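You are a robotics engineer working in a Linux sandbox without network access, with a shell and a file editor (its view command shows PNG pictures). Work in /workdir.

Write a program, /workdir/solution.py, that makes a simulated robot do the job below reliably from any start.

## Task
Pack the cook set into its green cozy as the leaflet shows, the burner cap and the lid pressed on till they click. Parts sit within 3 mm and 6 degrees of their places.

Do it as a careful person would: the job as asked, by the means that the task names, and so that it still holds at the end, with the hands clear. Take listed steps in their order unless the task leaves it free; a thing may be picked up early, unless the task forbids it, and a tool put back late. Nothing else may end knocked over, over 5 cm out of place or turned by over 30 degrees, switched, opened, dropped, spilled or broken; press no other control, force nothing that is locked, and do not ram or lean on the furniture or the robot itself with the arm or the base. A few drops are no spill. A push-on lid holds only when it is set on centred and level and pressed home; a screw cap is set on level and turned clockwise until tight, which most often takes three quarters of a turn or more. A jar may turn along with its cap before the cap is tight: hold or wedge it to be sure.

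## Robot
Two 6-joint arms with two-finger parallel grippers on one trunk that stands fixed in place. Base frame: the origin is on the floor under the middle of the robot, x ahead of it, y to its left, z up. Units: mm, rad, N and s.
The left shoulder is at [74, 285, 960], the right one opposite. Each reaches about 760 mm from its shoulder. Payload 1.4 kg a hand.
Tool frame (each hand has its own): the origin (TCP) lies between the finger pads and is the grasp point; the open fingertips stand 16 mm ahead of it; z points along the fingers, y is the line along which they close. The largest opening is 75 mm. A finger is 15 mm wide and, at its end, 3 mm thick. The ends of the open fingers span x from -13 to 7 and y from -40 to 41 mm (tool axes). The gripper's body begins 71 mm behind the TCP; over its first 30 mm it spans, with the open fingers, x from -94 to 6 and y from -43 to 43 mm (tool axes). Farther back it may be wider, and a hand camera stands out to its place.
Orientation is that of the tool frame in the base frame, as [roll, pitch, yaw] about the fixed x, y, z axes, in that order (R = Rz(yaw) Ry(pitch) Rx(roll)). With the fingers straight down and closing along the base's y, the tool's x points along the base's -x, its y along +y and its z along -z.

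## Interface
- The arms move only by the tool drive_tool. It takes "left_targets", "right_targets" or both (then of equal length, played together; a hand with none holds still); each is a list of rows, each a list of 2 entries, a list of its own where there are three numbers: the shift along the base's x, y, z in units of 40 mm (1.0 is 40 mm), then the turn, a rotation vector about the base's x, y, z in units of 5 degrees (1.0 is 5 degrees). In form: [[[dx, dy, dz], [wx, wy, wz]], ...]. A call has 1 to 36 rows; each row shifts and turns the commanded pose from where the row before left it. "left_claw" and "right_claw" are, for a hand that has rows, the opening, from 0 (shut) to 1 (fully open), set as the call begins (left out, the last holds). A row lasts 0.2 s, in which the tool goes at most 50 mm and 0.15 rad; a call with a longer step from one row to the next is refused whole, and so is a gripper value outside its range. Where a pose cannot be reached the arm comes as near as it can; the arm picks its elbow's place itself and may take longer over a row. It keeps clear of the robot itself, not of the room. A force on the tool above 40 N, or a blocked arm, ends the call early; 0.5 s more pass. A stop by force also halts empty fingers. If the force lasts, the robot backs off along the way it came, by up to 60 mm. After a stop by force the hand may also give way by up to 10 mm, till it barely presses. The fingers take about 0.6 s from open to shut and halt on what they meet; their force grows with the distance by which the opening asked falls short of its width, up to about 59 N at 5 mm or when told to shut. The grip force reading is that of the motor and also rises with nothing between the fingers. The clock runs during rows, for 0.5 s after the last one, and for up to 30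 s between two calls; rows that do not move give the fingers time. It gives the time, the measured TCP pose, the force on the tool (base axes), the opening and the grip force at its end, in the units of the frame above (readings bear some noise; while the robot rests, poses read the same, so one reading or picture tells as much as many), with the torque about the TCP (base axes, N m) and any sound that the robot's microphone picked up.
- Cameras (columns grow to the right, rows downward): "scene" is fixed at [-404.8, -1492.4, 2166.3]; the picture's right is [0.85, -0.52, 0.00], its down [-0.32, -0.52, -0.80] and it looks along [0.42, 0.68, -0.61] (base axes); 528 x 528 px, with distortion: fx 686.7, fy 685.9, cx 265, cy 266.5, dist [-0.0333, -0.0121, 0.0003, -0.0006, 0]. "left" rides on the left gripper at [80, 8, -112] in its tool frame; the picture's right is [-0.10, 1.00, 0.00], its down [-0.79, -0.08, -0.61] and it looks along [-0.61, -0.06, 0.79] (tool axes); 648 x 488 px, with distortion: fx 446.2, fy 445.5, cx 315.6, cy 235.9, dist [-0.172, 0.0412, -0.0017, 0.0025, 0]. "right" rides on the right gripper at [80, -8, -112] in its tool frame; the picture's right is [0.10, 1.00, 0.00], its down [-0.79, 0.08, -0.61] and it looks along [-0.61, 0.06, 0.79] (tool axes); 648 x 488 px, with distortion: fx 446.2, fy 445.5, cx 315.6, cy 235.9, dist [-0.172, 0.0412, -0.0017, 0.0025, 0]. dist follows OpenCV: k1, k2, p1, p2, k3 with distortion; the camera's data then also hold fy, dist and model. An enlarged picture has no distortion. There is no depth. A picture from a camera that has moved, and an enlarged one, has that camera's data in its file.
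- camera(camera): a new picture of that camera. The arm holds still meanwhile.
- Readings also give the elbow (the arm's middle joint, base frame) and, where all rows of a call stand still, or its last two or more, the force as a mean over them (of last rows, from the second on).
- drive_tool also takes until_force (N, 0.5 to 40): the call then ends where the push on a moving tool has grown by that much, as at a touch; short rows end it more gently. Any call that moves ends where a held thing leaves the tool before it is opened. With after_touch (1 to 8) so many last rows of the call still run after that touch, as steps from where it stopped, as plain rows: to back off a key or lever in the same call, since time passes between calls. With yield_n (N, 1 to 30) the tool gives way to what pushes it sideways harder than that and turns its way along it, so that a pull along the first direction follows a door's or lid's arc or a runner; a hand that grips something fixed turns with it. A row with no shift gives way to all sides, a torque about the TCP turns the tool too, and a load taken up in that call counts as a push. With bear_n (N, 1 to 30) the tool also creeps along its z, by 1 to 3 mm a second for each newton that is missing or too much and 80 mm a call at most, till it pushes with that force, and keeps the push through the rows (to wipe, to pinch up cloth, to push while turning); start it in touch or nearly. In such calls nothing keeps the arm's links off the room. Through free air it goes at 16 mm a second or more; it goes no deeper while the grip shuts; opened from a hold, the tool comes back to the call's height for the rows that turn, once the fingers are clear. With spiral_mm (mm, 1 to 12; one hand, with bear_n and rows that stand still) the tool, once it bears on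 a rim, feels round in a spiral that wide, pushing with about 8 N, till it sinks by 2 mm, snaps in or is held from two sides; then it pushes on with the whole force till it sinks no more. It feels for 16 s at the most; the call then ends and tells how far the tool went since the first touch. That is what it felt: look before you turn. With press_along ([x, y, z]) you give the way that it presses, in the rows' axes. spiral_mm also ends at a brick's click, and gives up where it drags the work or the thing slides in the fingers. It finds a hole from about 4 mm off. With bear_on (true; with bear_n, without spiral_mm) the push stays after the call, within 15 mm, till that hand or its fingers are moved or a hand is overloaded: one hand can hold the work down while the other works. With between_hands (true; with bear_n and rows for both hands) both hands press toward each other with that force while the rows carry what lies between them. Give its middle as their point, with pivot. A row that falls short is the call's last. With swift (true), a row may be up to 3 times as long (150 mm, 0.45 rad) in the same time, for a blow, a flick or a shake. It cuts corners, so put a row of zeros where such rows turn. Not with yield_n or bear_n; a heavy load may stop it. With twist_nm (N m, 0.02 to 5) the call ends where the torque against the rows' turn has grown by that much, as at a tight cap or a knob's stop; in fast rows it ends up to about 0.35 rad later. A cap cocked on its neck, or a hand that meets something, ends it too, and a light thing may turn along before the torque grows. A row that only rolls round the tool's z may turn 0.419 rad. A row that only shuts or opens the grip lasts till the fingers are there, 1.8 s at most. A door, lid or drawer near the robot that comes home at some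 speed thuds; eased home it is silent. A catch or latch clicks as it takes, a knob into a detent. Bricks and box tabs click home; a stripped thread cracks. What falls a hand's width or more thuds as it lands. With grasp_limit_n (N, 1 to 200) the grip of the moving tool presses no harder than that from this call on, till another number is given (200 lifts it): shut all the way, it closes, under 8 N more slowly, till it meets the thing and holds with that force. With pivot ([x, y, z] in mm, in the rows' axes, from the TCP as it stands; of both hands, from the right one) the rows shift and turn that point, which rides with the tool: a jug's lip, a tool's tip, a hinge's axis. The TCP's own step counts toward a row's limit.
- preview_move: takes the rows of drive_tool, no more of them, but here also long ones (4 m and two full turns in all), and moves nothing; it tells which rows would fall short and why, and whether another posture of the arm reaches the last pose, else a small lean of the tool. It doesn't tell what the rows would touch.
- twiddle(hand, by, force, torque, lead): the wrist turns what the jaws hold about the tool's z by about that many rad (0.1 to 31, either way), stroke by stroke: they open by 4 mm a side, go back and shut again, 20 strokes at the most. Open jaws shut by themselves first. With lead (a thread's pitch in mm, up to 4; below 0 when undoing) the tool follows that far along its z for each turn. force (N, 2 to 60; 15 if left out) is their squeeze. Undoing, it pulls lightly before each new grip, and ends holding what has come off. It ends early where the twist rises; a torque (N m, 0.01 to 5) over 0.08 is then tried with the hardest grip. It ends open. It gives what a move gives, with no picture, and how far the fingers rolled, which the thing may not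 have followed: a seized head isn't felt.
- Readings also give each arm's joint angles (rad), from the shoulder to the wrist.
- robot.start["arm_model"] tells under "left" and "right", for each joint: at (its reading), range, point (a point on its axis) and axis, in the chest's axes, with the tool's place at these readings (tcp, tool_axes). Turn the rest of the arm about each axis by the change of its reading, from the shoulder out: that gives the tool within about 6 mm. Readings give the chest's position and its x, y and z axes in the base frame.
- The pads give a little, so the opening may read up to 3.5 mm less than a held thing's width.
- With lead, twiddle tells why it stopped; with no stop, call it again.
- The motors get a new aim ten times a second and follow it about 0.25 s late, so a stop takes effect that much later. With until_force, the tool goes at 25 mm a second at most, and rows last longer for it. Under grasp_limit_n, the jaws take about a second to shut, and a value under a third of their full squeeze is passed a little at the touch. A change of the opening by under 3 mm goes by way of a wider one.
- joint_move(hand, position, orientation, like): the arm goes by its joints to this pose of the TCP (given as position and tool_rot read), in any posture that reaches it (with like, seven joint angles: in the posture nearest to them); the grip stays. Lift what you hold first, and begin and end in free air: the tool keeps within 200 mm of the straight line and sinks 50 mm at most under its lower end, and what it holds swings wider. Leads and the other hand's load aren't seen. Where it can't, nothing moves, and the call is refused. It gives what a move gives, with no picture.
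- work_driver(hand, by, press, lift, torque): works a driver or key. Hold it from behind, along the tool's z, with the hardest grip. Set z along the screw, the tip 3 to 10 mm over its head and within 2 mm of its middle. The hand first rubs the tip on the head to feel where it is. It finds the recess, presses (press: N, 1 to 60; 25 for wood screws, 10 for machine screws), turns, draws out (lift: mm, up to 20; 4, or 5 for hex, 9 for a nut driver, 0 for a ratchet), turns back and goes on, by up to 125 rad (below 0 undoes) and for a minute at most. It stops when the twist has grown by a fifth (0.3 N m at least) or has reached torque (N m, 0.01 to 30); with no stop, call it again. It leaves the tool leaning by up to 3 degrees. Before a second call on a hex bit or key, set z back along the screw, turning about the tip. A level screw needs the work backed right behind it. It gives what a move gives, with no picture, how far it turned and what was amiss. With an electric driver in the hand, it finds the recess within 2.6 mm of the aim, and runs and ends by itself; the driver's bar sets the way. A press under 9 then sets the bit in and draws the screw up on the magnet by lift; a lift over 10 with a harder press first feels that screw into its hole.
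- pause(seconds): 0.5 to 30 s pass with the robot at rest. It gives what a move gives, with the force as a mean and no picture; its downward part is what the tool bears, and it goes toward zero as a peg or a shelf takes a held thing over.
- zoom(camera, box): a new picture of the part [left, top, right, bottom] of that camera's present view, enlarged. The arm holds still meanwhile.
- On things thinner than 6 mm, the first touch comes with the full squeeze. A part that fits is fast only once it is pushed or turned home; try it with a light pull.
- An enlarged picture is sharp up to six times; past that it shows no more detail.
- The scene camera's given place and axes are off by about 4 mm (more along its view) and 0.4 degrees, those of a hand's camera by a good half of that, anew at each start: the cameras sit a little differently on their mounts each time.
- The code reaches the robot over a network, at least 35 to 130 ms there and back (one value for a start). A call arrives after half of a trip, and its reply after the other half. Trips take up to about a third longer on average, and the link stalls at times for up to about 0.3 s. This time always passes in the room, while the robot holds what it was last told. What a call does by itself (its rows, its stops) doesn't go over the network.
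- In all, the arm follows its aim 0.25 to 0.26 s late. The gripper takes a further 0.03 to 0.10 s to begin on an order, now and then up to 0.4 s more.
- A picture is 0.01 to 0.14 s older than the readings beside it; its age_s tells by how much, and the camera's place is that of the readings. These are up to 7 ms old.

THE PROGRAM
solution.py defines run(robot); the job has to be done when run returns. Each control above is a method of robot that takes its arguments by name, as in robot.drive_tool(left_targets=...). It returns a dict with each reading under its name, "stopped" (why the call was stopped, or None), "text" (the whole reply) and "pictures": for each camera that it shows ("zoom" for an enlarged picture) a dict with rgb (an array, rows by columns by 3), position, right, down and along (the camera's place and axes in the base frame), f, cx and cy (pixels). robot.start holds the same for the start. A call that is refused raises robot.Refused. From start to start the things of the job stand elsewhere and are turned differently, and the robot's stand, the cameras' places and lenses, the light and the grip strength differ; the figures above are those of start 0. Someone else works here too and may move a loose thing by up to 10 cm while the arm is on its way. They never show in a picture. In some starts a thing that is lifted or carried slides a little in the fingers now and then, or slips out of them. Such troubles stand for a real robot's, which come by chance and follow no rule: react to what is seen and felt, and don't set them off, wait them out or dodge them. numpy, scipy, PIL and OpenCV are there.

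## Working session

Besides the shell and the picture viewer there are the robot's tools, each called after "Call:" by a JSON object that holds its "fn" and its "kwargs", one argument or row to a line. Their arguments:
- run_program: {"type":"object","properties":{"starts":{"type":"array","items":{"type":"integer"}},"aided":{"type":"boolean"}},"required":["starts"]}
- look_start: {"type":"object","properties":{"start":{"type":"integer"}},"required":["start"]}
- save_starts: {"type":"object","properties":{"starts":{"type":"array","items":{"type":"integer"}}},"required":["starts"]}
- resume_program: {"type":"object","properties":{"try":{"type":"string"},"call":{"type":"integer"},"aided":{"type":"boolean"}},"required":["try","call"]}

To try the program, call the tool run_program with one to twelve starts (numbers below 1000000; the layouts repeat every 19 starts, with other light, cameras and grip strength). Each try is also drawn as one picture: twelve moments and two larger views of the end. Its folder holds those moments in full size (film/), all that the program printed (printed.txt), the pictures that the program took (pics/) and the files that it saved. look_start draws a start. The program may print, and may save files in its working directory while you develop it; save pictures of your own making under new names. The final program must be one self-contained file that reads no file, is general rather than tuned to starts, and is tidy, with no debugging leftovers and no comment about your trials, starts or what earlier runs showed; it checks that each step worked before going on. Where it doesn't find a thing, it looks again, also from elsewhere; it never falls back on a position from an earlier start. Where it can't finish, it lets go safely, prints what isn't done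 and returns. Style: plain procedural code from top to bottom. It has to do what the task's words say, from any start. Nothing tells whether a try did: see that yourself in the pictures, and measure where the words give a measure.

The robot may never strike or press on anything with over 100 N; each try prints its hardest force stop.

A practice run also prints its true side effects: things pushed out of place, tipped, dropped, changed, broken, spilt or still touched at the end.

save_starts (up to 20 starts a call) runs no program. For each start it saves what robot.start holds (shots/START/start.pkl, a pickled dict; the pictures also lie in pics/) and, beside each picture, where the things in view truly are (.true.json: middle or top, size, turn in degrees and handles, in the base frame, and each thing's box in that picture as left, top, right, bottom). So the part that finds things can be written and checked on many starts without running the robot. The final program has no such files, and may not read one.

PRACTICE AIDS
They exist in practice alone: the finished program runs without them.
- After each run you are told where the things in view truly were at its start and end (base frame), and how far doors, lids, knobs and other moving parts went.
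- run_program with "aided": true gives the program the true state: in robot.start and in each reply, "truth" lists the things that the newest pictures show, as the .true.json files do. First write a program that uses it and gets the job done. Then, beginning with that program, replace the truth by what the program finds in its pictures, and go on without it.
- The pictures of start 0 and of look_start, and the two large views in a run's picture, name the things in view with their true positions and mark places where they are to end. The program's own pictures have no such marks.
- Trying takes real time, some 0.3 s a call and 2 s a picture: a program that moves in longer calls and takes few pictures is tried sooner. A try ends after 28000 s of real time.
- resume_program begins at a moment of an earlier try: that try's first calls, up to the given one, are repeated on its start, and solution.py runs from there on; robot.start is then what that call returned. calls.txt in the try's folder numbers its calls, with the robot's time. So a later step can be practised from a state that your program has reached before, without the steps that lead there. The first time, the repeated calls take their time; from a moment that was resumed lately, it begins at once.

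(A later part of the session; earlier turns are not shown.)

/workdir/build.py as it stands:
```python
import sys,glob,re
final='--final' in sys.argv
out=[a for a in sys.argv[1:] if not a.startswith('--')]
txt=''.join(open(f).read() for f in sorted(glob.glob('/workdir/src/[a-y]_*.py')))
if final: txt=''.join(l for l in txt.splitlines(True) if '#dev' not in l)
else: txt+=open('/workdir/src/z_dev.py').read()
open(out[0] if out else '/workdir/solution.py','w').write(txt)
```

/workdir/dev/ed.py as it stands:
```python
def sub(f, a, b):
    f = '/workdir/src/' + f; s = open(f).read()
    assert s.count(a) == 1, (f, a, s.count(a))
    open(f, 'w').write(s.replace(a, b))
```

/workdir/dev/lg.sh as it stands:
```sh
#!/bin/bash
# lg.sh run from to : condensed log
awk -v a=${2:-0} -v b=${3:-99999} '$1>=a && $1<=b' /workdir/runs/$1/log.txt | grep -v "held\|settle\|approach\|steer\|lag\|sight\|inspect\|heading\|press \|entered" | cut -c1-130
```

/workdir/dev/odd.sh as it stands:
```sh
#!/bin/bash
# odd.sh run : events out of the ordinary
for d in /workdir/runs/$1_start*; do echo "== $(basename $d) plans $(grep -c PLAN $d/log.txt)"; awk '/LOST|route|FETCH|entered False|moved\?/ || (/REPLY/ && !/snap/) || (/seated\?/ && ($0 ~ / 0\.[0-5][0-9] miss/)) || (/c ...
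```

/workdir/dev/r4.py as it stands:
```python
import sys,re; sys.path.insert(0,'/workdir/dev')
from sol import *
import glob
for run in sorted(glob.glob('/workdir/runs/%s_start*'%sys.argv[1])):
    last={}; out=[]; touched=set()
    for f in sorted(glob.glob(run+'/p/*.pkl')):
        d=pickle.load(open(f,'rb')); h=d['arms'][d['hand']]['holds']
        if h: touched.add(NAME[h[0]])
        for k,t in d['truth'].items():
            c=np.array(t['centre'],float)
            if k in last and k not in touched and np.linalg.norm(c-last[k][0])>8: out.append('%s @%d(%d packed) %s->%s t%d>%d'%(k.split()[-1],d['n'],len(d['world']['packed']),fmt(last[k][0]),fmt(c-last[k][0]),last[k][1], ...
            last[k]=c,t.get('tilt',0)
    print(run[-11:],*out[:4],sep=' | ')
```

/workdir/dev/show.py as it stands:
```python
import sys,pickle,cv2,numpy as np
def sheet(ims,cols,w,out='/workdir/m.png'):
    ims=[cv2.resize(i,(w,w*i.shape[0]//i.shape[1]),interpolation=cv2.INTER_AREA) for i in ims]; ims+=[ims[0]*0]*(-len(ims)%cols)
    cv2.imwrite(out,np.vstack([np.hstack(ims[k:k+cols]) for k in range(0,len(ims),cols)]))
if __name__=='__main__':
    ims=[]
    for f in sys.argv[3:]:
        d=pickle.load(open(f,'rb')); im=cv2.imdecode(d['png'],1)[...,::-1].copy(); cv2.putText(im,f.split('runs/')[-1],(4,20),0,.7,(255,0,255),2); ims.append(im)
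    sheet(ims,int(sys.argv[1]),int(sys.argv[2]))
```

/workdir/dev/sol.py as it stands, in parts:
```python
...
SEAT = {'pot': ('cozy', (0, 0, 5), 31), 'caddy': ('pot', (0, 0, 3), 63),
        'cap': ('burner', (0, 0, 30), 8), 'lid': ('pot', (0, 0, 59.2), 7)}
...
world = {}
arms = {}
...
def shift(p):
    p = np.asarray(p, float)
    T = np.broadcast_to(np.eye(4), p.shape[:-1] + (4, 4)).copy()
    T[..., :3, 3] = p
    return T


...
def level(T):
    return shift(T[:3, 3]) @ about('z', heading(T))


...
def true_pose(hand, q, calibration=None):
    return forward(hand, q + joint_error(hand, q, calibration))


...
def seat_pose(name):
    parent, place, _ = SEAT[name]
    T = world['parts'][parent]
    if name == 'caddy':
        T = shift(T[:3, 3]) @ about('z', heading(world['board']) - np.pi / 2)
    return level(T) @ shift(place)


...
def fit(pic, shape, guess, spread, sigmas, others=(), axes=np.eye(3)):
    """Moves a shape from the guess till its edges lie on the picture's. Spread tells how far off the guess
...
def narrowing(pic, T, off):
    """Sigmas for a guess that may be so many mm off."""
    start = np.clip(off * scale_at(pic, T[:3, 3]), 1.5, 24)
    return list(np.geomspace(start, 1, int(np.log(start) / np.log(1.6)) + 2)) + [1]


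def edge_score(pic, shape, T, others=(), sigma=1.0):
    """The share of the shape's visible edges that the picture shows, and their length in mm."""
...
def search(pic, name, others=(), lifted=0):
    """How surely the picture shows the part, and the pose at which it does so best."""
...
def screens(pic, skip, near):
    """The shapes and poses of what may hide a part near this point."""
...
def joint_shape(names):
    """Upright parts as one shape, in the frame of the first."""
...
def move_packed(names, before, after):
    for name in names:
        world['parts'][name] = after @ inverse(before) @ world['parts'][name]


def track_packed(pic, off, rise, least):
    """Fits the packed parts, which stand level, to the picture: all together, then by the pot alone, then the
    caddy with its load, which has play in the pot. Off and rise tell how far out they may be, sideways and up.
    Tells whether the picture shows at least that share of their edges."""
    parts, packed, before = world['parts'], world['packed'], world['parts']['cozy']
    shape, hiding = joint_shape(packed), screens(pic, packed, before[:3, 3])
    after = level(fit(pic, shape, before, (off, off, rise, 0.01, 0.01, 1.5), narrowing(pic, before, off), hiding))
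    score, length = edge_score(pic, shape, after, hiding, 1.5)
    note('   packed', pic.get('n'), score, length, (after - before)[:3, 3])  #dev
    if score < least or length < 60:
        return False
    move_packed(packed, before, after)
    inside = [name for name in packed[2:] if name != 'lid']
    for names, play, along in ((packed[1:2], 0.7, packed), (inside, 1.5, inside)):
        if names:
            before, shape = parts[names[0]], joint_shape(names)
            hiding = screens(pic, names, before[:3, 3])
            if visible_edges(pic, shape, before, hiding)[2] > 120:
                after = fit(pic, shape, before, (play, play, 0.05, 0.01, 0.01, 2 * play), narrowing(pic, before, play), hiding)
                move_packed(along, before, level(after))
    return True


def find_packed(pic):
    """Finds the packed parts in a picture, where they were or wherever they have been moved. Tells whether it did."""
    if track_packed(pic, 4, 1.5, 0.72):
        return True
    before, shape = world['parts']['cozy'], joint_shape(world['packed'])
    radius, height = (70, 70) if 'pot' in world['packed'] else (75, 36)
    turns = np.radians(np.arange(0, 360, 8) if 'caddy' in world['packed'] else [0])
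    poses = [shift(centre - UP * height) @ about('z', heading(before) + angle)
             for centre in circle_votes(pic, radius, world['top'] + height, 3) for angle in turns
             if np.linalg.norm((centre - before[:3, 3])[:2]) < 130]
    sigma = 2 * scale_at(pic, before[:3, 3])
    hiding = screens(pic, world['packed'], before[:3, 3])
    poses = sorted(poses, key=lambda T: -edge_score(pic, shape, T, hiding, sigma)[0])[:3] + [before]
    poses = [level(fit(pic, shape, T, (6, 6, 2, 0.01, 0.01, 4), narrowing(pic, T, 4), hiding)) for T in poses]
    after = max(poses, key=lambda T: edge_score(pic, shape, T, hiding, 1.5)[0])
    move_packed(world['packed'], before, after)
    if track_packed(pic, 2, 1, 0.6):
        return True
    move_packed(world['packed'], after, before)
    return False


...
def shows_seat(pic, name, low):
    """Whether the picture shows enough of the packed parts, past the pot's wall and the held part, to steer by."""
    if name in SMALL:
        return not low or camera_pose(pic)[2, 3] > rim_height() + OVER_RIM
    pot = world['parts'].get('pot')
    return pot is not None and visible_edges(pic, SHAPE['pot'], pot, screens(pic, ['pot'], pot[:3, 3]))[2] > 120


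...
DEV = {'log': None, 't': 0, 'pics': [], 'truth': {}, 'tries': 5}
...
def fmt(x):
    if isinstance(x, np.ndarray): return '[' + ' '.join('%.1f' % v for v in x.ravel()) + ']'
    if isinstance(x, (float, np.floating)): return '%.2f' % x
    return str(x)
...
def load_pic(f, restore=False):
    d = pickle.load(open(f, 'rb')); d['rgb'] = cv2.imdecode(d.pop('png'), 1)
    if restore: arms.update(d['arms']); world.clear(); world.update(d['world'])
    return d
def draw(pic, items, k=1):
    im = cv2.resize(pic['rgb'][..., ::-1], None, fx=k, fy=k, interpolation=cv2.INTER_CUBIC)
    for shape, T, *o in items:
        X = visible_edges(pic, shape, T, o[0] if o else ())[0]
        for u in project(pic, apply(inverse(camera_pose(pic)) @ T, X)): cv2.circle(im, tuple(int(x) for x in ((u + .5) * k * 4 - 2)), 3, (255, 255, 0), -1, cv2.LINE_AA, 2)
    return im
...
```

```bash
cd /workdir && cp dev/sol.py dev/sol_old.py && python3 - <<'E'
import sys; sys.path.insert(0,'dev')
from ed import sub
sub('g_track.py','''    after = level(fit(pic, shape, before, (off, off, rise, 0.01, 0.01, 1.5), narrowing(pic, before, off), hiding))
    score, length''','''    starts = [(before, off)]
    if off > 2:
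        starts += [(shift([x, y, 0]) @ before, 1.2) for x, y in ((0, 0), (off, 0), (-off, 0), (0, off), (0, -off))]
    fits = [level(fit(pic, shape, T, (off, off, rise, 0.01, 0.01, 1.5), narrowing(pic, T, near), hiding)) for T, near in starts]
    after = max(fits, key=lambda T: edge_score(pic, shape, T, hiding, 1.5)[0] - 0.01 * abs((T - before)[2, 3]))
    score, length''')
E
python3 build.py dev/sol.py; cat > dev/s6.py <<'E'
"""replay the steering of lid and pot from the look past, with wrong beliefs"""
import sys,re,glob,importlib,time; sys.path.insert(0,'/workdir/dev')
import numpy as np
mods=[importlib.import_module(m) for m in sys.argv[1].split(',')]
for m in mods: m.DEV['log']=open('/dev/null','w')
res=[]; rng=np.random.default_rng(0); tm=np.zeros(len(mods))
for f in sorted(sum([glob.glob('/workdir/runs/%s/log.txt'%g) for g in sys.argv[2:]],[])):
    run=f[:-8]; seq=[]; want=False
    for l in open(f):
        m=re.search(r'PLAN (.*) (left|right) (True|False) g(\d) lean (-?\d+)',l)
        if m: name,lean=m[1],int(m[5]); seq=[]; done=False; past=None
        if ' past ' in l: want=True; seq=[]
        m=re.search(r'packed (\d+) ',l)
        if m and want: past=int(m[1]); want=False
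        m=re.search(r'steer (\d+) \S+ h (\S+) miss \[(.*?)\] \S+ TRUE (?:pot-cozy )?\[(.*?)\]',l)
        if m: seq.append((int(m[1]),float(m[2]),np.array(m[4].split(),float)))
        if 'entered' in l and name in('lid','pot') and not done:
            done=True
            for d in (np.zeros(3),rng.normal(0,[2.5,2.5,1])):
              out=[]
              for i,S in enumerate(mods):
                t0=time.time(); p=S.load_pic('%s/p/%03d.pkl'%(run,past),True); S.move_packed(S.world['packed'],np.eye(4),S.shift(d)); ok=S.find_packed(p)
                for n,h,true in seq:
                    p=S.load_pic('%s/p/%03d.pkl'%(run,n)); q=S.load_pic('%s/p/%03d.pkl'%(run,n+1)); hand=p['hand']; low=h==S.SEAT[name][2]+6
                    if not low and q['arms'][hand]['holds']: S.arms[hand]['holds']=q['arms'][hand]['holds']
                    if S.shows_seat(p,name,low): S.track_packed(p,1.5,.05,.45 if low else .6)
                    e=(S.true_pose(hand,p['joints'])@S.arms[hand]['holds'][1]-S.seat_pose(name))[:2,3]-true[:2]
                out.append(np.linalg.norm(e)); tm[i]+=time.time()-t0
              res.append([name=='lid']+out)
              if max(out)>2.5: print(run[-12:],name,lean,d.round(1),np.round(out,1),flush=True)
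res=np.array(res)
for k in 0,1: r=res[res[:,0]==k]; print(['pot','lid'][k],len(r),r[:,1:].mean(0).round(2),r[:,1:].max(0).round(1))
print(tm/len(res))
E
(OMP_NUM_THREADS=1 python3 dev/s6.py sol_old,sol '026_*' '025_start1[1367]' > /tmp/o1 &  time OMP_NUM_THREADS=1 python3 dev/s6.py sol_old,sol '027_*'; wait); cat /tmp/o1
```

```text
/027_start24 pot 25 [0. 0. 0.] [2.8 2.8]
/027_start24 pot 25 [-5.8 -0.5 -1.2] [2.9 3. ]
/027_start24 lid 35 [0. 0. 0.] [5.3 5.2]
/027_start24 lid 35 [-1.8 -1.4 -0.3] [5.1 1.2]
/027_start30 pot 30 [0. 0. 0.] [3.4 3.4]
/027_start30 pot 30 [-2.5 -0.5 -0.2] [3.4 3.4]
/027_start32 pot 20 [0. 0. 0.] [2.7 2.7]
/027_start32 pot 20 [-1.6 -0.3  0.8] [2.7 2.7]
/027_start32 lid 20 [ 3.7 -3.1  1.5] [2.6 2.6]
/027_start35 pot 30 [0. 0. 0.] [2.6 2.6]
/027_start35 pot 30 [3.4 2.  0.3] [2.6 2.6]
pot 24 [1.84 1.8 ] [3.4 3.4]
lid 24 [1.04 0.88] [5.3 5.2]
[0.37449084 0.61756436]
/025_start13 lid 20 [-3.2 -1.6  0. ] [4. 4.]
/025_start16 pot 30 [0. 0. 0.] [3. 3.]
/025_start16 pot 30 [-5.8 -0.5 -1.2] [3.1 3. ]
/026_start21 lid 30 [ 3.7 -3.1  1.5] [3.5 3.5]
/026_start26 pot 25 [0. 0. 0.] [2.6 2.6]
/026_start26 pot 25 [-3.  -0.   0.7] [2.6 2.6]
/026_start29 pot 20 [0. 0. 0.] [2.9 2.1]
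/026_start29 pot 20 [ 1.7 -3.  -0.7] [3.3 3.3]
/026_start33 pot 30 [0. 0. 0.] [3. 3.]
/026_start33 pot 30 [-5.5  0.1  0.7] [3. 3.]
pot 28 [2.03 1.99] [3.3 3.3]
lid 26 [1.01 0.99] [4. 4.]
[0.39867794 0.63187325]
real	0m47.993s
user	0m46.745s
sys	0m0.849s
```

```bash
cd /workdir && cat > dev/s7.py <<'E'
import sys; sys.path.insert(0,'/workdir/dev')
from sol import *
from show import sheet
DEV['stdout']=True
p=load_pic('/workdir/runs/027_start24/p/135.pkl',True); packed=world['packed']; before=world['parts']['cozy']; shape=joint_shape(packed); hiding=screens(p,packed,before[:3,3]); ims=[draw(p,[(shape,before,hiding)],3)[:760,:760]]
for rise in (1.5,.5,.15,.05):
  for x,y,near in ((0,0,4),(0,0,1.2),(4,0,1.2),(-4,0,1.2),(0,4,1.2),(0,-4,1.2)):
    T=level(fit(p,shape,shift([x,y,0])@before,(4,4,rise,.01,.01,1.5),narrowing(p,before,near),hiding)); print(rise,x,y,near,fmt((T-before)[:3,3]),np.round(edge_score(p,shape,T,hiding,1.5),2))
    if near==4 and rise in(1.5,.05): ims.append(draw(p,[(shape,T,hiding)],3)[:760,:760])
sheet(ims,3,640)
E
OMP_NUM_THREADS=1 python3 dev/s7.py
```

```text
1.5 0 0 4 [1.1 -2.9 -5.8] [7.40000e-01 1.09462e+03]
1.5 0 0 1.2 [2.5 -8.0 -8.3] [6.90000e-01 1.12554e+03]
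1.5 4 0 1.2 [5.7 -10.0 -8.0] [6.00000e-01 1.13536e+03]
1.5 -4 0 1.2 [0.2 -2.7 -5.8] [7.1000e-01 1.0833e+03]
1.5 0 4 1.2 [1.0 -2.4 -5.6] [7.40000e-01 1.09277e+03]
1.5 0 -4 1.2 [3.5 -11.5 -9.5] [6.30000e-01 1.17157e+03]
0.5 0 0 4 [-0.6 3.9 -1.9] [7.4000e-01 1.0409e+03]
0.5 0 0 1.2 [1.6 -2.4 -4.7] [6.60000e-01 1.10375e+03]
0.5 4 0 1.2 [5.0 -5.5 -5.2] [5.60000e-01 1.13125e+03]
0.5 -4 0 1.2 [-0.4 -0.3 -3.9] [6.90000e-01 1.08728e+03]
0.5 0 4 1.2 [-0.2 3.1 -2.3] [7.40000e-01 1.04437e+03]
0.5 0 -4 1.2 [1.7 -4.4 -3.5] [4.90000e-01 1.14018e+03]
0.15 0 0 4 [-1.4 7.3 -0.1] [7.30000e-01 1.00874e+03]
0.15 0 0 1.2 [0.3 3.1 -0.7] [5.80000e-01 1.07151e+03]
0.15 4 0 1.2 [3.7 0.8 -0.2] [5.10000e-01 1.12458e+03]
0.15 -4 0 1.2 [-1.6 5.3 -0.4] [6.70000e-01 1.03501e+03]
0.15 0 4 1.2 [-1.4 6.9 -0.2] [7.20000e-01 1.01901e+03]
0.15 0 -4 1.2 [0.7 -0.5 -0.1] [4.60000e-01 1.15296e+03]
0.05 0 0 4 [-1.5 7.4 -0.0] [7.30000e-01 1.00535e+03]
0.05 0 0 1.2 [0.1 3.7 -0.1] [5.80000e-01 1.09227e+03]
0.05 4 0 1.2 [3.6 1.0 -0.0] [5.10000e-01 1.12642e+03]
0.05 -4 0 1.2 [-1.7 5.6 -0.0] [6.50000e-01 1.03329e+03]
0.05 0 4 1.2 [-1.4 7.3 -0.0] [7.20000e-01 1.00846e+03]
0.05 0 -4 1.2 [0.6 -0.4 -0.0] [4.60000e-01 1.14956e+03]
```

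View /workdir/m.png

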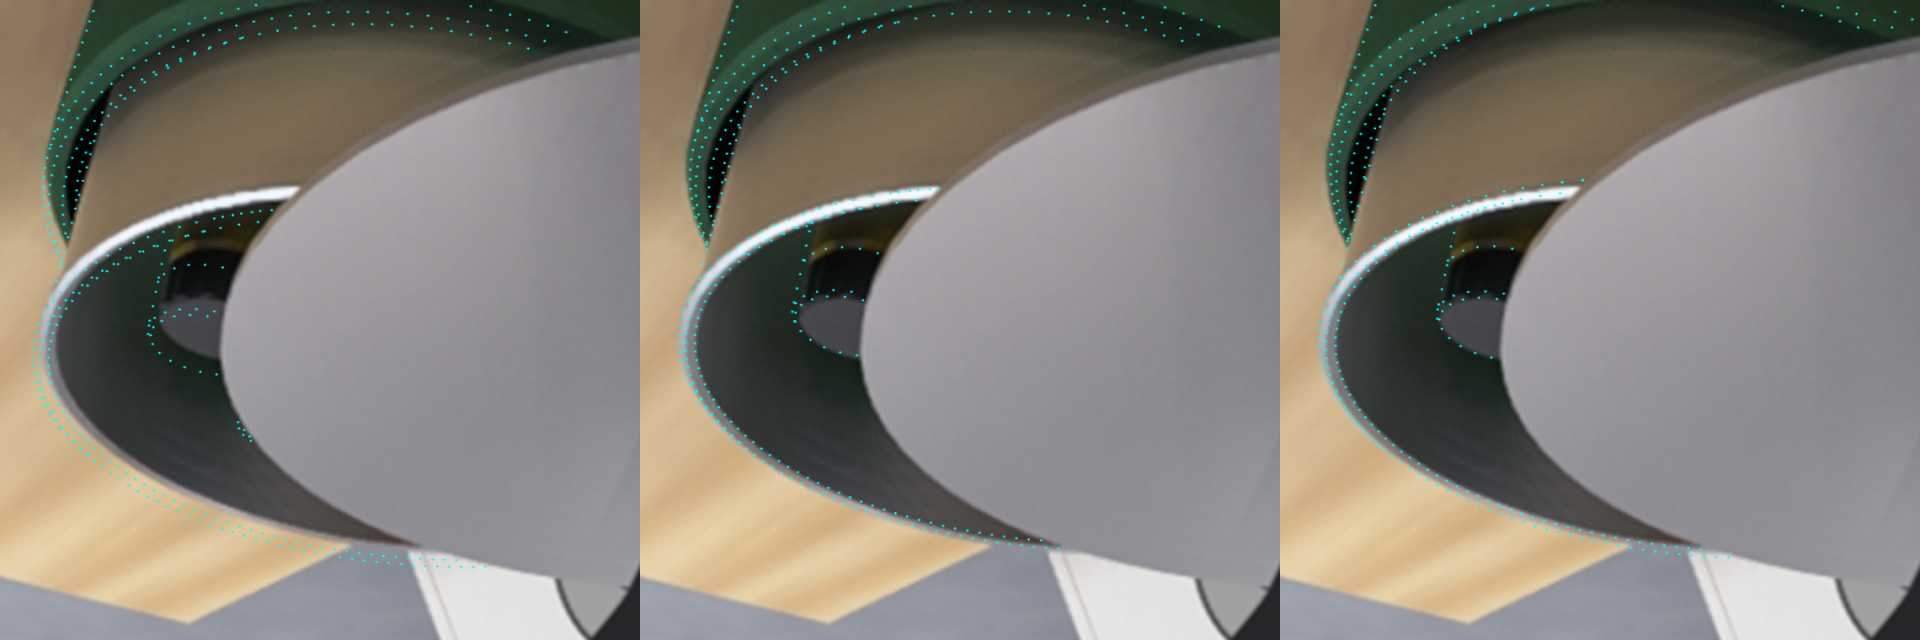

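```bash
cd /workdir && python3 - <<'E'
import sys; sys.path.insert(0,'dev')
from ed import sub
s=open('src/g_track.py').read()
a=s.index("    starts = [(before, off)]"); b=s.index("    score, length = edge_score(pic, shape, after, hiding, 1.5)")
sub('g_track.py',s[a:b],"    after = level(fit(pic, shape, before, (off, off, rise, 0.01, 0.01, 1.5), narrowing(pic, before, off), hiding))\n")
E
python3 build.py dev/sol.py; for r in 0.5 0.2; do sed "s/track_packed(pic, 4, 1.5, 0.72)/track_packed(pic, 4, $r, 0.72)/" dev/sol.py > dev/sol_r${r#0.}.py; done
(OMP_NUM_THREADS=1 python3 dev/s6.py sol,sol_r5,sol_r2 '026_*' '025_start1[1367]' > /tmp/o1 &  time OMP_NUM_THREADS=1 python3 dev/s6.py sol,sol_r5,sol_r2 '027_*'; wait); cat /tmp/o1
```

```text
/027_start24 pot 25 [0. 0. 0.] [2.8 2.8 2.6]
/027_start24 pot 25 [-5.8 -0.5 -1.2] [2.9 3.1 3.6]
/027_start24 lid 35 [0. 0. 0.] [5.3 1.2 1.4]
/027_start24 lid 35 [-1.8 -1.4 -0.3] [5.1 1.1 7.5]
/027_start28 pot 25 [0. 0. 0.] [2.1 2.4 3.2]
/027_start28 pot 25 [ 2.3  0.2 -0.7] [2.1 2.7 3.7]
/027_start30 pot 30 [0. 0. 0.] [3.4 3.4 3.4]
/027_start30 pot 30 [-2.5 -0.5 -0.2] [3.4 3.4 3.4]
/027_start32 pot 20 [0. 0. 0.] [2.7 2.6 2.5]
/027_start32 pot 20 [-1.6 -0.3  0.8] [2.7 2.8 2.8]
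/027_start32 lid 20 [ 3.7 -3.1  1.5] [2.6 1.6 1.9]
/027_start35 pot 30 [0. 0. 0.] [2.6 2.6 2.7]
/027_start35 pot 30 [3.4 2.  0.3] [2.6 2.7 2.7]
/027_start38 pot 25 [0. 0. 0.] [1.5 2.3 3.2]
pot 24 [1.84 1.86 1.94] [3.4 3.4 3.7]
lid 24 [1.04 0.59 0.88] [5.3 1.9 7.5]
[0.34935465 0.35053263 0.38353374]
/025_start13 lid 20 [0. 0. 0.] [2.  3.5 2.2]
/025_start13 lid 20 [-3.2 -1.6  0. ] [4.  3.9 2.2]
/025_start16 pot 30 [0. 0. 0.] [3. 3. 3.]
/025_start16 pot 30 [-5.8 -0.5 -1.2] [3.1 2.9 2.9]
/026_start19 pot 25 [0. 0. 0.] [1.4 2.  3.3]
/026_start19 pot 25 [ 2.3  0.2 -0.7] [1.4 2.4 3.9]
/026_start21 lid 30 [ 3.7 -3.1  1.5] [3.5 0.8 0.9]
/026_start26 pot 25 [0. 0. 0.] [2.6 2.3 2. ]
/026_start26 pot 25 [-3.  -0.   0.7] [2.6 2.  1.6]
/026_start29 pot 20 [0. 0. 0.] [2.9 1.8 1.4]
/026_start29 pot 20 [ 1.7 -3.  -0.7] [3.3 2.2 1.9]
/026_start33 pot 30 [0. 0. 0.] [3. 3. 3.]
/026_start33 pot 30 [-5.5  0.1  0.7] [3. 3. 3.]
/026_start34 pot 20 [0. 0. 0.] [2.4 2.5 2.6]
pot 28 [2.03 1.91 1.93] [3.3 3.  3.9]
lid 26 [1.01 0.94 0.81] [4.  3.9 2.2]
[0.39250392 0.3937695  0.39541443]
real	0m52.328s
user	0m51.555s
sys	0m0.609s
```

```bash
cd /workdir && python3 - <<'E'
import sys; sys.path.insert(0,'dev')
from ed import sub
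sub('g_track.py',"track_packed(pic, 4, 1.5, 0.72)","track_packed(pic, 4, 0.5, 0.72)")
E
python3 build.py dev/sol.py; cat > dev/s8.py <<'E'
import sys,glob,pickle,numpy as np
for run in sorted(sum([glob.glob('/workdir/runs/%s_start*'%g) for g in sys.argv[1:]],[])):
    pos={}
    for f in sorted(glob.glob(run+'/p/*.pkl')):
        d=pickle.load(open(f,'rb')); t=d['truth'].get('green pot cozy')
        if t and not d['arms'][d['hand']]['holds']: pos[len(d['world']['packed'])]=np.array(t['centre'][:2])
    ks=sorted(pos); print(run[-11:],*['%d:%d,%d'%(b,*(pos[b]-pos[a])) for a,b in zip(ks,ks[1:]) if np.abs(pos[b]-pos[a]).max()>0])
E
python3 dev/s8.py 026 027; grep -h -A3 "steer.*pot-cozy" runs/027_start30/log.txt | cut -c1-130 | tail -22
```

```text
026_start19 2:-1,0 4:0,1 9:1,0
026_start20 2:0,-1 3:1,0 5:-1,0 6:1,0 9:1,-1
026_start21 2:-1,-1 9:1,0
026_start22 2:3,2
026_start23 2:1,1 3:0,-1 6:2,-3 9:0,-1
026_start26 2:0,-2 3:1,0 8:1,1 9:0,-1
026_start29 2:5,0 4:1,-1 9:2,-1
026_start31 2:1,0 9:1,0
026_start33 2:3,-1 9:2,-1
026_start34 2:2,0
027_start22 2:1,1 5:1,0 9:1,-1
027_start23 2:1,0 9:1,-1
027_start24 2:3,-1 9:2,-1
027_start25 2:1,-1 9:1,0
027_start28 2:3,0
027_start30 2:3,-1 3:1,0 5:0,1 9:1,-1
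027_start32 2:2,1 9:2,0
027_start35 2:2,-1 9:1,-1
027_start36 2:1,-2
027_start37 2:1,0 3:0,1 5:1,0 8:0,-1 9:4,0
027_start38 2:1,-1 6:0,1 7:0,-1 9:2,0
027_start41 2:3,1 9:1,0
  210   steer 32 0.00 h 45.09 miss [-7.0 -2.1 -5.6] 1.46 TRUE pot-cozy [-3.0 -4.0]
  213   settle [1.4 -0.2 2.5] droop [-2.6 -6.8 -2.2 -9.4 3.4 -7.3]
  213   held 33 0.70 0.70 moved [-0.1 0.0 0.2] [-0.1 -0.0 0.0]
  213   steer 33 0.00 h 45.09 miss [-1.5 0.1 -2.5] 0.35 TRUE pot-cozy [2.0 -1.0]
  216   settle [1.4 0.3 1.3] droop [-3.0 -7.3 -2.3 -10.5 3.5 -7.6]
  216   steer 34 0.00 h 37 miss [-1.7 -0.5 -1.2] 0.34 TRUE pot-cozy [1.0 -1.0]
  218   settle [0.9 -0.1 1.6] droop [-3.2 -8.0 -2.5 -10.8 3.9 -8.0]
  218   steer 35 0.00 h 37 miss [-1.2 0.0 -1.6] 0.26 TRUE pot-cozy [2.0 -1.0]
  224     lag [0.7 0.3 -0.5]
  224   entered True TRUE pot-cozy [1.0 0.0]
  228     lag [1.0 0.6 2.0]
```

```bash
cd /workdir && python3 build.py
```

```text
(no output)
```

Call:
{"fn": "run_program", "kwargs": {
  "starts": [43,45,47,49,54,55,56,57,59,60,62,75],
  "aided": true
}}

```text
start 43: the program ran to its end; ended at 875 s after 421 calls; force stops 0; side effects: none; picture: runs/028_start43/film.png
truly, at the start (base frame, mm): wide camp pot middle [368.0, 202.0, 782.0], turned -78.0 degrees; orange caddy middle [354.0, -340.0, 775.0], turned 90.0 degrees; brass spirit burner middle [645.0, -228.0, 764.0], turned 172.0 degrees; small fuel flask middle [588.0, -312.0, 774.0], turned -39.0 degrees; blue fuel measure middle [299.0, -275.0, 753.0], turned -79.0 degrees; yellow match case middle [370.0, -17.0, 774.0], turned 92.0 degrees; black burner cap middle [507.0, -313.0, 756.0], turned -167.0 degrees; wide camp pot lid middle [602.0, 352.0, 761.0], turned -58.0 degrees; cook set board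 middle [479.0, 30.0, 744.0], turned -90.0 degrees; green pot cozy middle [504.0, 30.0, 767.0], turned -90.0 degrees
truly, at the end (base frame, mm): wide camp pot middle [506.0, 31.0, 787.0], turned -149.0 degrees; orange caddy middle [507.0, 31.0, 783.0], turned -90.0 degrees; brass spirit burner middle [508.0, 66.0, 780.0], turned -140.0 degrees; yellow match case middle [466.0, 20.0, 787.0], turned 169.0 degrees; black burner cap middle [508.0, 66.0, 798.0], turned -61.0 degrees; wide camp pot lid middle [506.0, 31.0, 827.0], turned -92.0 degrees; cook set board middle [479.0, 30.0, 744.0], turned -90.0 degrees; green pot cozy middle [505.0, 31.0, 767.0], turned -89.0 degrees
The cook set is packed.

start 45: the program ran to its end; ended at 877 s after 421 calls; force stops 0; side effects: none; picture: runs/028_start45/film.png
truly, at the start (base frame, mm): wide camp pot middle [474.0, 255.0, 782.0], turned -90.0 degrees; orange caddy middle [484.0, -100.0, 775.0], turned -90.0 degrees; brass spirit burner middle [458.0, -287.0, 768.0], turned 135.0 degrees; small fuel flask middle [629.0, -207.0, 774.0], turned -73.0 degrees; blue fuel measure middle [345.0, 29.0, 753.0], turned 88.0 degrees; yellow match case middle [559.0, -203.0, 774.0], turned -13.0 degrees; black burner cap middle [565.0, -303.0, 755.0], turned 96.0 degrees; wide camp pot lid middle [659.0, 430.0, 759.0], turned -120.0 degrees; cook set board middle [529.0, 80.0, 744.0], turned -90.0 degrees; green pot cozy middle [554.0, 80.0, 767.0], turned -90.0 degrees
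truly, at the end (base frame, mm): wide camp pot middle [557.0, 78.0, 787.0], turned -140.0 degrees; orange caddy middle [559.0, 78.0, 783.0], turned -92.0 degrees; brass spirit burner middle [560.0, 113.0, 780.0], turned -105.0 degrees; yellow match case middle [516.0, 70.0, 787.0], turned 4.0 degrees; black burner cap middle [560.0, 113.0, 798.0], turned -150.0 degrees; wide camp pot lid middle [557.0, 78.0, 827.0], turned -157.0 degrees; cook set board middle [529.0, 80.0, 744.0], turned -90.0 degrees
The cook set is packed.

start 47: the program ran to its end; ended at 771 s after 372 calls; force stops 0; side effects: none; picture: runs/028_start47/film.png
truly, at the start (base frame, mm): wide camp pot middle [374.0, 105.0, 782.0], turned -90.0 degrees; orange caddy middle [407.0, -251.0, 775.0], turned -19.0 degrees; brass spirit burner middle [516.0, -469.0, 764.0], turned -78.0 degrees; small fuel flask middle [368.0, -373.0, 774.0], turned -90.0 degrees; blue fuel measure middle [324.0, -445.0, 770.0], turned -173.0 degrees; yellow match case middle [548.0, -328.0, 774.0], turned 174.0 degrees; black burner cap middle [262.0, -290.0, 752.0], turned 98.0 degrees; wide camp pot lid middle [473.0, 291.0, 761.0], turned 75.0 degrees; cook set board middle [429.0, -70.0, 744.0], turned -90.0 degrees; green pot cozy middle [454.0, -70.0, 767.0], turned -90.0 degrees
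truly, at the end (base frame, mm): wide camp pot middle [457.0, -70.0, 787.0], turned -122.0 degrees; orange caddy middle [458.0, -69.0, 783.0], turned -91.0 degrees; brass spirit burner middle [459.0, -33.0, 780.0], turned 42.0 degrees; yellow match case middle [417.0, -78.0, 787.0], turned -170.0 degrees; black burner cap middle [459.0, -33.0, 798.0], turned 19.0 degrees; wide camp pot lid middle [457.0, -70.0, 827.0], turned -9.0 degrees; cook set board middle [429.0, -70.0, 744.0], turned -90.0 degrees; green pot cozy middle [456.0, -70.0, 767.0], turned -90.0 degrees
The cook set is packed.

start 49: the program ran to its end; ended at 847 s after 395 calls; force stops 0; side effects: none; picture: runs/028_start49/film.png
truly, at the start (base frame, mm): wide camp pot middle [331.0, 192.0, 782.0], turned 176.0 degrees; orange caddy middle [384.0, -200.0, 775.0], turned -90.0 degrees; brass spirit burner middle [522.0, 121.0, 768.0], turned -179.0 degrees; small fuel flask middle [485.0, -457.0, 756.0], turned 175.0 degrees; blue fuel measure middle [536.0, -207.0, 770.0], turned 103.0 degrees; yellow match case middle [435.0, -428.0, 751.0], turned -170.0 degrees; black burner cap middle [569.0, -346.0, 756.0], turned -115.0 degrees; wide camp pot lid middle [577.0, 294.0, 761.0], turned -10.0 degrees; cook set board middle [429.0, -20.0, 744.0], turned -90.0 degrees; green pot cozy middle [454.0, -20.0, 767.0], turned -90.0 degrees; cook set leaflet middle [699.0, -59.0, 873.0], turned -88.0 degrees
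truly, at the end (base frame, mm): wide camp pot middle [457.0, -19.0, 787.0], turned 154.0 degrees; orange caddy middle [458.0, -20.0, 783.0], turned -89.0 degrees; brass spirit burner middle [457.0, 16.0, 780.0], turned -123.0 degrees; yellow match case middle [417.0, -30.0, 787.0], turned 146.0 degrees; black burner cap middle [457.0, 16.0, 798.0], turned -26.0 degrees; wide camp pot lid middle [457.0, -19.0, 827.0], turned -48.0 degrees; cook set board middle [429.0, -20.0, 744.0], turned -90.0 degrees; green pot cozy middle [457.0, -20.0, 767.0], turned -90.0 degrees
The cook set is packed.

start 54: the program ran to its end; ended at 679 s after 334 calls; force stops 0; side effects: none; picture: runs/028_start54/film.png
truly, at the start (base frame, mm): wide camp pot middle [424.0, 105.0, 782.0], turned -90.0 degrees; orange caddy middle [501.0, -472.0, 773.0], turned -89.0 degrees; brass spirit burner middle [460.0, -232.0, 768.0], turned -64.0 degrees; small fuel flask middle [331.0, -411.0, 774.0], turned -156.0 degrees; blue fuel measure middle [299.0, -153.0, 761.0], turned 20.0 degrees; yellow match case middle [394.0, -298.0, 774.0], turned 81.0 degrees; black burner cap middle [545.0, -319.0, 756.0], turned 87.0 degrees; wide camp pot lid middle [497.0, 277.0, 761.0], turned -81.0 degrees; cook set board middle [479.0, -70.0, 744.0], turned -90.0 degrees; green pot cozy middle [504.0, -70.0, 767.0], turned -90.0 degrees
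truly, at the end (base frame, mm): wide camp pot middle [507.0, -71.0, 787.0], turned -92.0 degrees; orange caddy middle [509.0, -72.0, 783.0], turned -90.0 degrees; brass spirit burner middle [509.0, -36.0, 780.0], turned -45.0 degrees; yellow match case middle [467.0, -82.0, 787.0], turned 45.0 degrees; black burner cap middle [509.0, -36.0, 798.0], turned 172.0 degrees; wide camp pot lid middle [507.0, -71.0, 827.0], turned -122.0 degrees; cook set board middle [479.0, -70.0, 744.0], turned -90.0 degrees; green pot cozy middle [506.0, -71.0, 767.0], turned -90.0 degrees
The cook set is packed.

start 55: the program ran to its end; ended at 702 s after 338 calls; force stops 0; side effects: none; picture: runs/028_start55/film.png
truly, at the start (base frame, mm): wide camp pot middle [361.0, 293.0, 782.0], turned -2.0 degrees; orange caddy middle [334.0, -34.0, 775.0], turned 85.0 degrees; brass spirit burner middle [516.0, -176.0, 768.0], turned -12.0 degrees; small fuel flask middle [327.0, 91.0, 774.0], turned -40.0 degrees; blue fuel measure middle [340.0, -153.0, 770.0], turned -173.0 degrees; yellow match case middle [434.0, -295.0, 765.0], turned 64.0 degrees; black burner cap middle [275.0, -167.0, 755.0], turned -69.0 degrees; wide camp pot lid middle [437.0, 493.0, 761.0], turned -10.0 degrees; green pot cozy middle [454.0, 130.0, 767.0], turned -90.0 degrees; cook set board middle [429.0, 130.0, 744.0], turned -90.0 degrees; cook set leaflet middle [735.0, 117.0, 873.0], turned -94.0 degrees
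truly, at the end (base frame, mm): wide camp pot middle [454.0, 129.0, 787.0], turned 38.0 degrees; orange caddy middle [456.0, 129.0, 783.0], turned -89.0 degrees; yellow match case middle [414.0, 118.0, 787.0], turned 129.0 degrees; wide camp pot lid middle [454.0, 129.0, 827.0], turned -28.0 degrees; cook set board middle [429.0, 130.0, 744.0], turned -90.0 degrees; green pot cozy middle [454.0, 129.0, 767.0], turned -90.0 degrees; teal pack towel middle [465.0, -612.0, 761.0]
The cook set is packed.

start 56: the program ran to its end; ended at 1276 s after 570 calls; force stops 0; side effects: none; picture: runs/028_start56/film.png
truly, at the start (base frame, mm): wide camp pot middle [404.0, 336.0, 782.0], turned -133.0 degrees; orange caddy middle [645.0, -206.0, 775.0], turned 21.0 degrees; brass spirit burner middle [587.0, 276.0, 768.0], turned 178.0 degrees; small fuel flask middle [500.0, -241.0, 774.0], turned 2.0 degrees; blue fuel measure middle [389.0, 12.0, 770.0], turned 24.0 degrees; yellow match case middle [342.0, -183.0, 751.0], turned 84.0 degrees; black burner cap middle [441.0, -267.0, 752.0], turned -98.0 degrees; wide camp pot lid middle [687.0, 462.0, 759.0], turned -164.0 degrees; cook set board middle [529.0, 130.0, 744.0], turned -90.0 degrees; green pot cozy middle [554.0, 130.0, 767.0], turned -90.0 degrees
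truly, at the end (base frame, mm): wide camp pot middle [558.0, 128.0, 787.0], turned -114.0 degrees; orange caddy middle [558.0, 128.0, 783.0], turned -86.0 degrees; small fuel flask middle [598.0, 112.0, 787.0], turned 67.0 degrees; yellow match case middle [517.0, 115.0, 787.0], turned 14.0 degrees; black burner cap middle [556.0, 164.0, 798.0], turned 76.0 degrees; wide camp pot lid middle [558.0, 128.0, 827.0], turned 157.0 degrees; cook set board middle [529.0, 130.0, 744.0], turned -90.0 degrees; green pot cozy middle [558.0, 128.0, 767.0], turned -91.0 degrees; teal pack towel middle [565.0, -612.0, 761.0]
The cook set is packed.

start 57: the program ran to its end; ended at 835 s after 402 calls; force stops 0; side effects: none; picture: runs/028_start57/film.png
truly, at the start (base frame, mm): wide camp pot middle [474.0, 205.0, 782.0], turned -90.0 degrees; orange caddy middle [411.0, -207.0, 775.0], turned 88.0 degrees; brass spirit burner middle [531.0, -277.0, 768.0], turned -41.0 degrees; small fuel flask middle [414.0, 47.0, 774.0], turned 64.0 degrees; blue fuel measure middle [453.0, -325.0, 770.0], turned 58.0 degrees; yellow match case middle [354.0, -107.0, 751.0], turned -90.0 degrees; black burner cap middle [747.0, -238.0, 747.0], turned 26.0 degrees; wide camp pot lid middle [565.0, 413.0, 761.0], turned -24.0 degrees; cook set board middle [529.0, 30.0, 744.0], turned -90.0 degrees; green pot cozy middle [554.0, 30.0, 767.0], turned -90.0 degrees
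truly, at the end (base frame, mm): wide camp pot middle [556.0, 29.0, 787.0], turned -98.0 degrees; orange caddy middle [557.0, 28.0, 783.0], turned -91.0 degrees; brass spirit burner middle [558.0, 63.0, 780.0], turned 9.0 degrees; yellow match case middle [516.0, 18.0, 787.0], turned 22.0 degrees; black burner cap middle [558.0, 63.0, 798.0], turned 83.0 degrees; wide camp pot lid middle [556.0, 29.0, 827.0], turned -60.0 degrees
The cook set is packed.

start 59: the program ran to its end; ended at 808 s after 381 calls; force stops 0; side effects: none; picture: runs/028_start59/film.png
truly, at the start (base frame, mm): wide camp pot middle [399.0, 297.0, 782.0], turned -47.0 degrees; orange caddy middle [421.0, -86.0, 775.0], turned 10.0 degrees; brass spirit burner middle [364.0, 42.0, 768.0], turned -59.0 degrees; small fuel flask middle [660.0, -176.0, 765.0], turned 125.0 degrees; blue fuel measure middle [349.0, -223.0, 770.0], turned 108.0 degrees; yellow match case middle [361.0, -272.0, 774.0], turned -51.0 degrees; black burner cap middle [542.0, -94.0, 756.0], turned 167.0 degrees; wide camp pot lid middle [608.0, 421.0, 760.0], turned 103.0 degrees; cook set board middle [479.0, 80.0, 744.0], turned -90.0 degrees; green pot cozy middle [504.0, 80.0, 767.0], turned -90.0 degrees; teal pack towel middle [515.0, -662.0, 761.0]
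truly, at the end (base frame, mm): wide camp pot middle [505.0, 81.0, 787.0], turned -16.0 degrees; orange caddy middle [506.0, 80.0, 783.0], turned -89.0 degrees; brass spirit burner middle [505.0, 116.0, 780.0], turned -33.0 degrees; yellow match case middle [464.0, 70.0, 787.0], turned 25.0 degrees; black burner cap middle [505.0, 116.0, 798.0], turned -101.0 degrees; wide camp pot lid middle [505.0, 81.0, 827.0], turned 54.0 degrees; cook set board middle [479.0, 80.0, 744.0], turned -90.0 degrees; green pot cozy middle [504.0, 80.0, 767.0], turned -90.0 degrees; teal pack towel middle [515.0, -662.0, 761.0]
The cook set is packed.

start 60: the program ran to its end; ended at 876 s after 420 calls; force stops 0; side effects: none; picture: runs/028_start60/film.png
truly, at the start (base frame, mm): wide camp pot middle [377.0, 255.0, 782.0], turned -107.0 degrees; orange caddy middle [434.0, -150.0, 775.0], turned -90.0 degrees; brass spirit burner middle [550.0, -135.0, 768.0], turned 95.0 degrees; small fuel flask middle [451.0, -279.0, 774.0], turned 93.0 degrees; blue fuel measure middle [301.0, -73.0, 761.0], turned -30.0 degrees; yellow match case middle [660.0, -230.0, 751.0], turned -97.0 degrees; black burner cap middle [377.0, 45.0, 756.0], turned -178.0 degrees; wide camp pot lid middle [629.0, 384.0, 758.0], turned 93.0 degrees; cook set board middle [479.0, 30.0, 744.0], turned -90.0 degrees; green pot cozy middle [504.0, 30.0, 767.0], turned -90.0 degrees; teal pack towel middle [515.0, -712.0, 761.0]
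truly, at the end (base frame, mm): wide camp pot middle [508.0, 29.0, 787.0], turned 178.0 degrees; orange caddy middle [509.0, 27.0, 783.0], turned -91.0 degrees; brass spirit burner middle [509.0, 64.0, 780.0], turned 156.0 degrees; yellow match case middle [466.0, 18.0, 787.0], turned -61.0 degrees; black burner cap middle [509.0, 64.0, 798.0], turned 128.0 degrees; wide camp pot lid middle [508.0, 29.0, 827.0], turned 33.0 degrees
The cook set is packed.

start 62: the program ran to its end; ended at 849 s after 403 calls; force stops 0; side effects: none; picture: runs/028_start62/film.png
truly, at the start (base frame, mm): wide camp pot middle [368.0, 202.0, 782.0], turned -78.0 degrees; orange caddy middle [354.0, -340.0, 775.0], turned 90.0 degrees; brass spirit burner middle [645.0, -228.0, 764.0], turned 172.0 degrees; small fuel flask middle [588.0, -312.0, 774.0], turned -39.0 degrees; blue fuel measure middle [299.0, -276.0, 753.0], turned -79.0 degrees; yellow match case middle [370.0, -17.0, 774.0], turned 92.0 degrees; black burner cap middle [507.0, -313.0, 756.0], turned -168.0 degrees; wide camp pot lid middle [602.0, 352.0, 761.0], turned -58.0 degrees; cook set board middle [479.0, 30.0, 744.0], turned -90.0 degrees; green pot cozy middle [504.0, 30.0, 767.0], turned -90.0 degrees
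truly, at the end (base frame, mm): wide camp pot middle [507.0, 31.0, 787.0], turned -150.0 degrees; orange caddy middle [509.0, 32.0, 783.0], turned -91.0 degrees; brass spirit burner middle [510.0, 68.0, 780.0], turned -125.0 degrees; yellow match case middle [467.0, 23.0, 787.0], turned 160.0 degrees; black burner cap middle [510.0, 68.0, 798.0], turned -59.0 degrees; wide camp pot lid middle [507.0, 31.0, 827.0], turned -100.0 degrees; cook set board middle [479.0, 30.0, 744.0], turned -90.0 degrees; green pot cozy middle [506.0, 31.0, 767.0], turned -90.0 degrees
The cook set is packed.

start 75: the program ran to its end; ended at 351 s after 170 calls; force stops 0; side effects: none; picture: runs/028_start75/film.png
truly, at the start (base frame, mm): wide camp pot middle [404.0, 336.0, 782.0], turned -133.0 degrees; orange caddy middle [645.0, -206.0, 775.0], turned 21.0 degrees; brass spirit burner middle [587.0, 276.0, 768.0], turned 178.0 degrees; small fuel flask middle [500.0, -241.0, 774.0], turned 2.0 degrees; blue fuel measure middle [389.0, 12.0, 770.0], turned 24.0 degrees; yellow match case middle [342.0, -183.0, 751.0], turned 84.0 degrees; black burner cap middle [441.0, -267.0, 752.0], turned -98.0 degrees; wide camp pot lid middle [687.0, 463.0, 759.0], turned -164.0 degrees; cook set board middle [529.0, 130.0, 744.0], turned -90.0 degrees; green pot cozy middle [554.0, 130.0, 767.0], turned -90.0 degrees; teal pack towel middle [565.0, -612.0, 761.0]
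truly, at the end (base frame, mm): wide camp pot middle [556.0, 130.0, 787.0], turned -119.0 degrees; orange caddy middle [556.0, 131.0, 783.0], turned -90.0 degrees; brass spirit burner middle [587.0, 276.0, 768.0], turned 178.0 degrees; small fuel flask middle [500.0, -241.0, 774.0], turned 2.0 degrees; blue fuel measure middle [389.0, 12.0, 770.0], turned 24.0 degrees; yellow match case middle [342.0, -183.0, 751.0], turned 84.0 degrees; black burner cap middle [441.0, -267.0, 752.0], turned -98.0 degrees; wide camp pot lid middle [687.0, 463.0, 759.0], turned -164.0 degrees; cook set board middle [529.0, 130.0, 744.0], turned -90.0 degrees; green pot cozy middle [555.0, 131.0, 767.0], turned -90.0 degrees; teal pack towel middle [565.0, -612.0, 761.0]
Not packed: burner, cap, match case, measure, flask, lid
```

```bash
cd /workdir; cp -r src dev/src_028; sed -i 's/\/LOST|route|FETCH/\/LOST|FETCH/' dev/odd.sh; dev/odd.sh 028; OMP_NUM_THREADS=1 python3 dev/r4.py 028; dev/lg.sh 028_start75 60 | tail -32
```

```text
== 028_start43 plans 10
  159 moved? flask 0.87 [36.1 -98.8 -18.9] tilt 90.0/0
  171 confirm flask right 25 0.00 no truth 
  510   entered False TRUE [4.2 -2.7 12.5] t1
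== 028_start45 plans 11
   88 confirm lid left 16 0.16 [-223.0 -174.0 -0.6] tilt 0.1/6 
  582 moved? flask 0.47 [85.5 -39.0 -10.3] tilt 179.7/0
  589 confirm flask right 98 0.48 [-19.2 -19.1 10.6] tilt 81.9/0 
   again:   411 PLAN cap right True g1 lean 45 cost 6.0 (pick 3.6 put 2.4)
== 028_start47 plans 9
  135 confirm flask right 21 0.49 [-0.8 1.7 -2.1] tilt 0.9/0 
  150 confirm cap left 22 0.00 no truth 
  242 moved? match case 0.55 [-46.4 -126.0 -14.2] tilt 98.1/0
  252 confirm match case right 40 0.40 [-15.2 -146.3 -26.2] tilt 97.1/0 
  256 confirm match case right 41 0.46 [-23.9 -136.9 -24.3] tilt 78.8/0 
  376 moved? flask 0.48 [20.9 -0.5 3.1] tilt 107.6/0
  384 confirm flask right 62 0.49 [-0.4 0.7 -1.5] tilt 0.7/0 
  564 confirm flask right 91 0.00 no truth 
  663 REPLY left stopped in row 14 (left hand): the held thing left the tool; the commanded pose is now the measured one {'heard': 'thud', '
  665 LOST lid 0.00
   again:   676 PLAN lid left True g0 lean 30 cost 0.6 (pick 0.4 put 0.3)
== 028_start49 plans 11
  299 moved? measure 0.66 [-15.2 -42.4 -6.8] tilt 90.0/0
== 028_start54 plans 8
  414 moved? flask 0.58 [-11.8 -25.8 -21.9] tilt 103.3/0
== 028_start55 plans 8
  132 confirm measure right 20 0.40 [1.4 -3.2 -3.5] tilt 180.0/0 
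  369 moved? flask 0.66 [3.1 26.5 -10.1] tilt 90.0/0
== 028_start56 plans 15
  142 confirm measure right 20 0.00 no truth 
  147 confirm measure right 21 0.46 [-0.3 -19.1 -8.9] tilt 90.0/0 
  152 confirm measure right 22 0.35 [5.5 -26.9 -12.2] tilt 27.3/0 
  313 moved? match case 0.53 [268.0 483.9 3.8] tilt 117.5/90
  328 confirm match case left 49 0.00 no truth 
  529   entered False TRUE [-4.0 -6.0 8.2] t4
  635 REPLY right stopped in row 20 (right hand): the arm was blocked; the commanded pose is now the measured one {'stopped in row 20 (right
   again:   563 PLAN cap right True g1 lean 50 cost 10.3 (pick 3.9 put 6.5)
   again:   683 PLAN cap right False g1 lean 10 cost 10.0 (pick 0.9 put 0.4)
   again:  1190 PLAN lid left True g0 lean 50 cost 6.4 (pick 3.3 put 3.1)
== 028_start57 plans 11
== 028_start59 plans 10
== 028_start60 plans 11
== 028_start62 plans 10
  165 moved? flask 0.89 [33.2 -96.1 -21.5] tilt 90.0/0
  176 confirm flask right 25 0.00 no truth 
== 028_start75 plans 3
028_start43
028_start45
028_start47 | flask @91(7 packed) [368.0 -373.0 774.0]->[3.0 98.0 0.0] t0>0
028_start49
028_start54 | caddy @22(0 packed) [501.0 -472.0 773.0]->[-36.0 -84.0 -7.0] t6>0
028_start55 | measure @20(0 packed) [340.0 -153.0 770.0]->[96.0 1.0 0.0] t0>0
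028_start56 | measure @20(0 packed) [389.0 12.0 770.0]->[66.0 -65.0 0.0] t0>0
028_start57
028_start59
028_start60
028_start62
028_start75
   65 calib 10 top 750.10 rms 0.63 [-1.4 1.5 -1.2 4.1 1.7 -0.5 0.0 0.0 -0.1 0.3 -0.5 0.0] [0.8 -1.9 0.8 -2.5 -1.7 1.2 0.0 0.2 0.0 
   78 confirm pot left 15 0.85 [6.3 -10.7 0.6] tilt 0.5/0 
   84 confirm lid left 16 0.57 [9.1 -15.0 -1.2] tilt 5.7/6 
   98 confirm caddy right 17 0.85 [-9.0 -19.9 -2.1] tilt 0.7/0 yaw 18.5/21 
  113 confirm burner left 18 0.84 [7.4 -15.8 0.7] tilt 0.3/0 
  126 confirm match case right 19 0.75 [-8.3 -8.5 0.5] tilt 90.0/90 
  134 confirm measure right 20 0.90 [-3.0 -7.4 0.4] tilt 0.2/0 
  144 confirm flask right 21 0.79 [-9.9 -17.6 -0.2] tilt 0.7/0 
  154 confirm cap right 22 0.71 [-10.9 -15.0 -0.1] tilt 13.0/14 
  162 confirm pot left 23 0.85 [6.5 -10.7 0.3] tilt 0.5/0 
  162 PLAN pot left True g0 lean 25 cost 0.5 (pick 0.2 put 0.3)
  170    packed 25 0.85 2188.10 [0.2 -0.4 0.3]
  182   grip width 3.00 off [-0.4 0.6 -0.3]
  187   past [-77.9 -45.0 10.0] -25.58
  192    packed 30 0.83 809.20 [0.8 0.6 -1.1]
  223    packed 35 0.83 2706.42 [-0.3 -0.8 1.6]
  223 seated? pot 36 0.84 miss [-0.4 0.0 -0.3] 0.50 yaw 20.0 TRUE pot-cozy [1.0 -1.0] est [0.0 0.0]
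  232 confirm caddy right 37 0.86 [-9.3 -20.2 -2.7] tilt 0.7/0 yaw 18.5/21 
  239 PLAN caddy right False g0 lean 30 cost 6.2 (pick 0.6 put 0.0)
  253   grip width 12.90 off [0.3 1.2 1.9]
  279 confirm caddy right 44 0.85 [-2.9 -13.2 0.4] tilt 0.3/0 yaw -39.5/-37 
  279 PLAN caddy left True g0 lean 35 cost 0.6 (pick 0.5 put 0.1)
  301   grip width 12.70 off [0.4 0.6 -0.4]
  309    packed 49 0.86 207.14 [0.6 -1.0 -0.1]
  312    packed 50 0.88 181.41 [0.3 0.5 -0.1]
  314    packed 51 0.82 222.17 [-0.8 -1.4 -0.1]
  338    packed 52 0.82 4525.12 [-0.7 3.0 1.0]
  338 seated? caddy 53 0.82 miss [-0.8 -0.6 0.3] 0.29 yaw -0.0 TRUE [0.0 1.0 0.1] t0
  342 confirm burner left 54 0.83 [8.1 -14.1 0.7] tilt 0.1/0 
```

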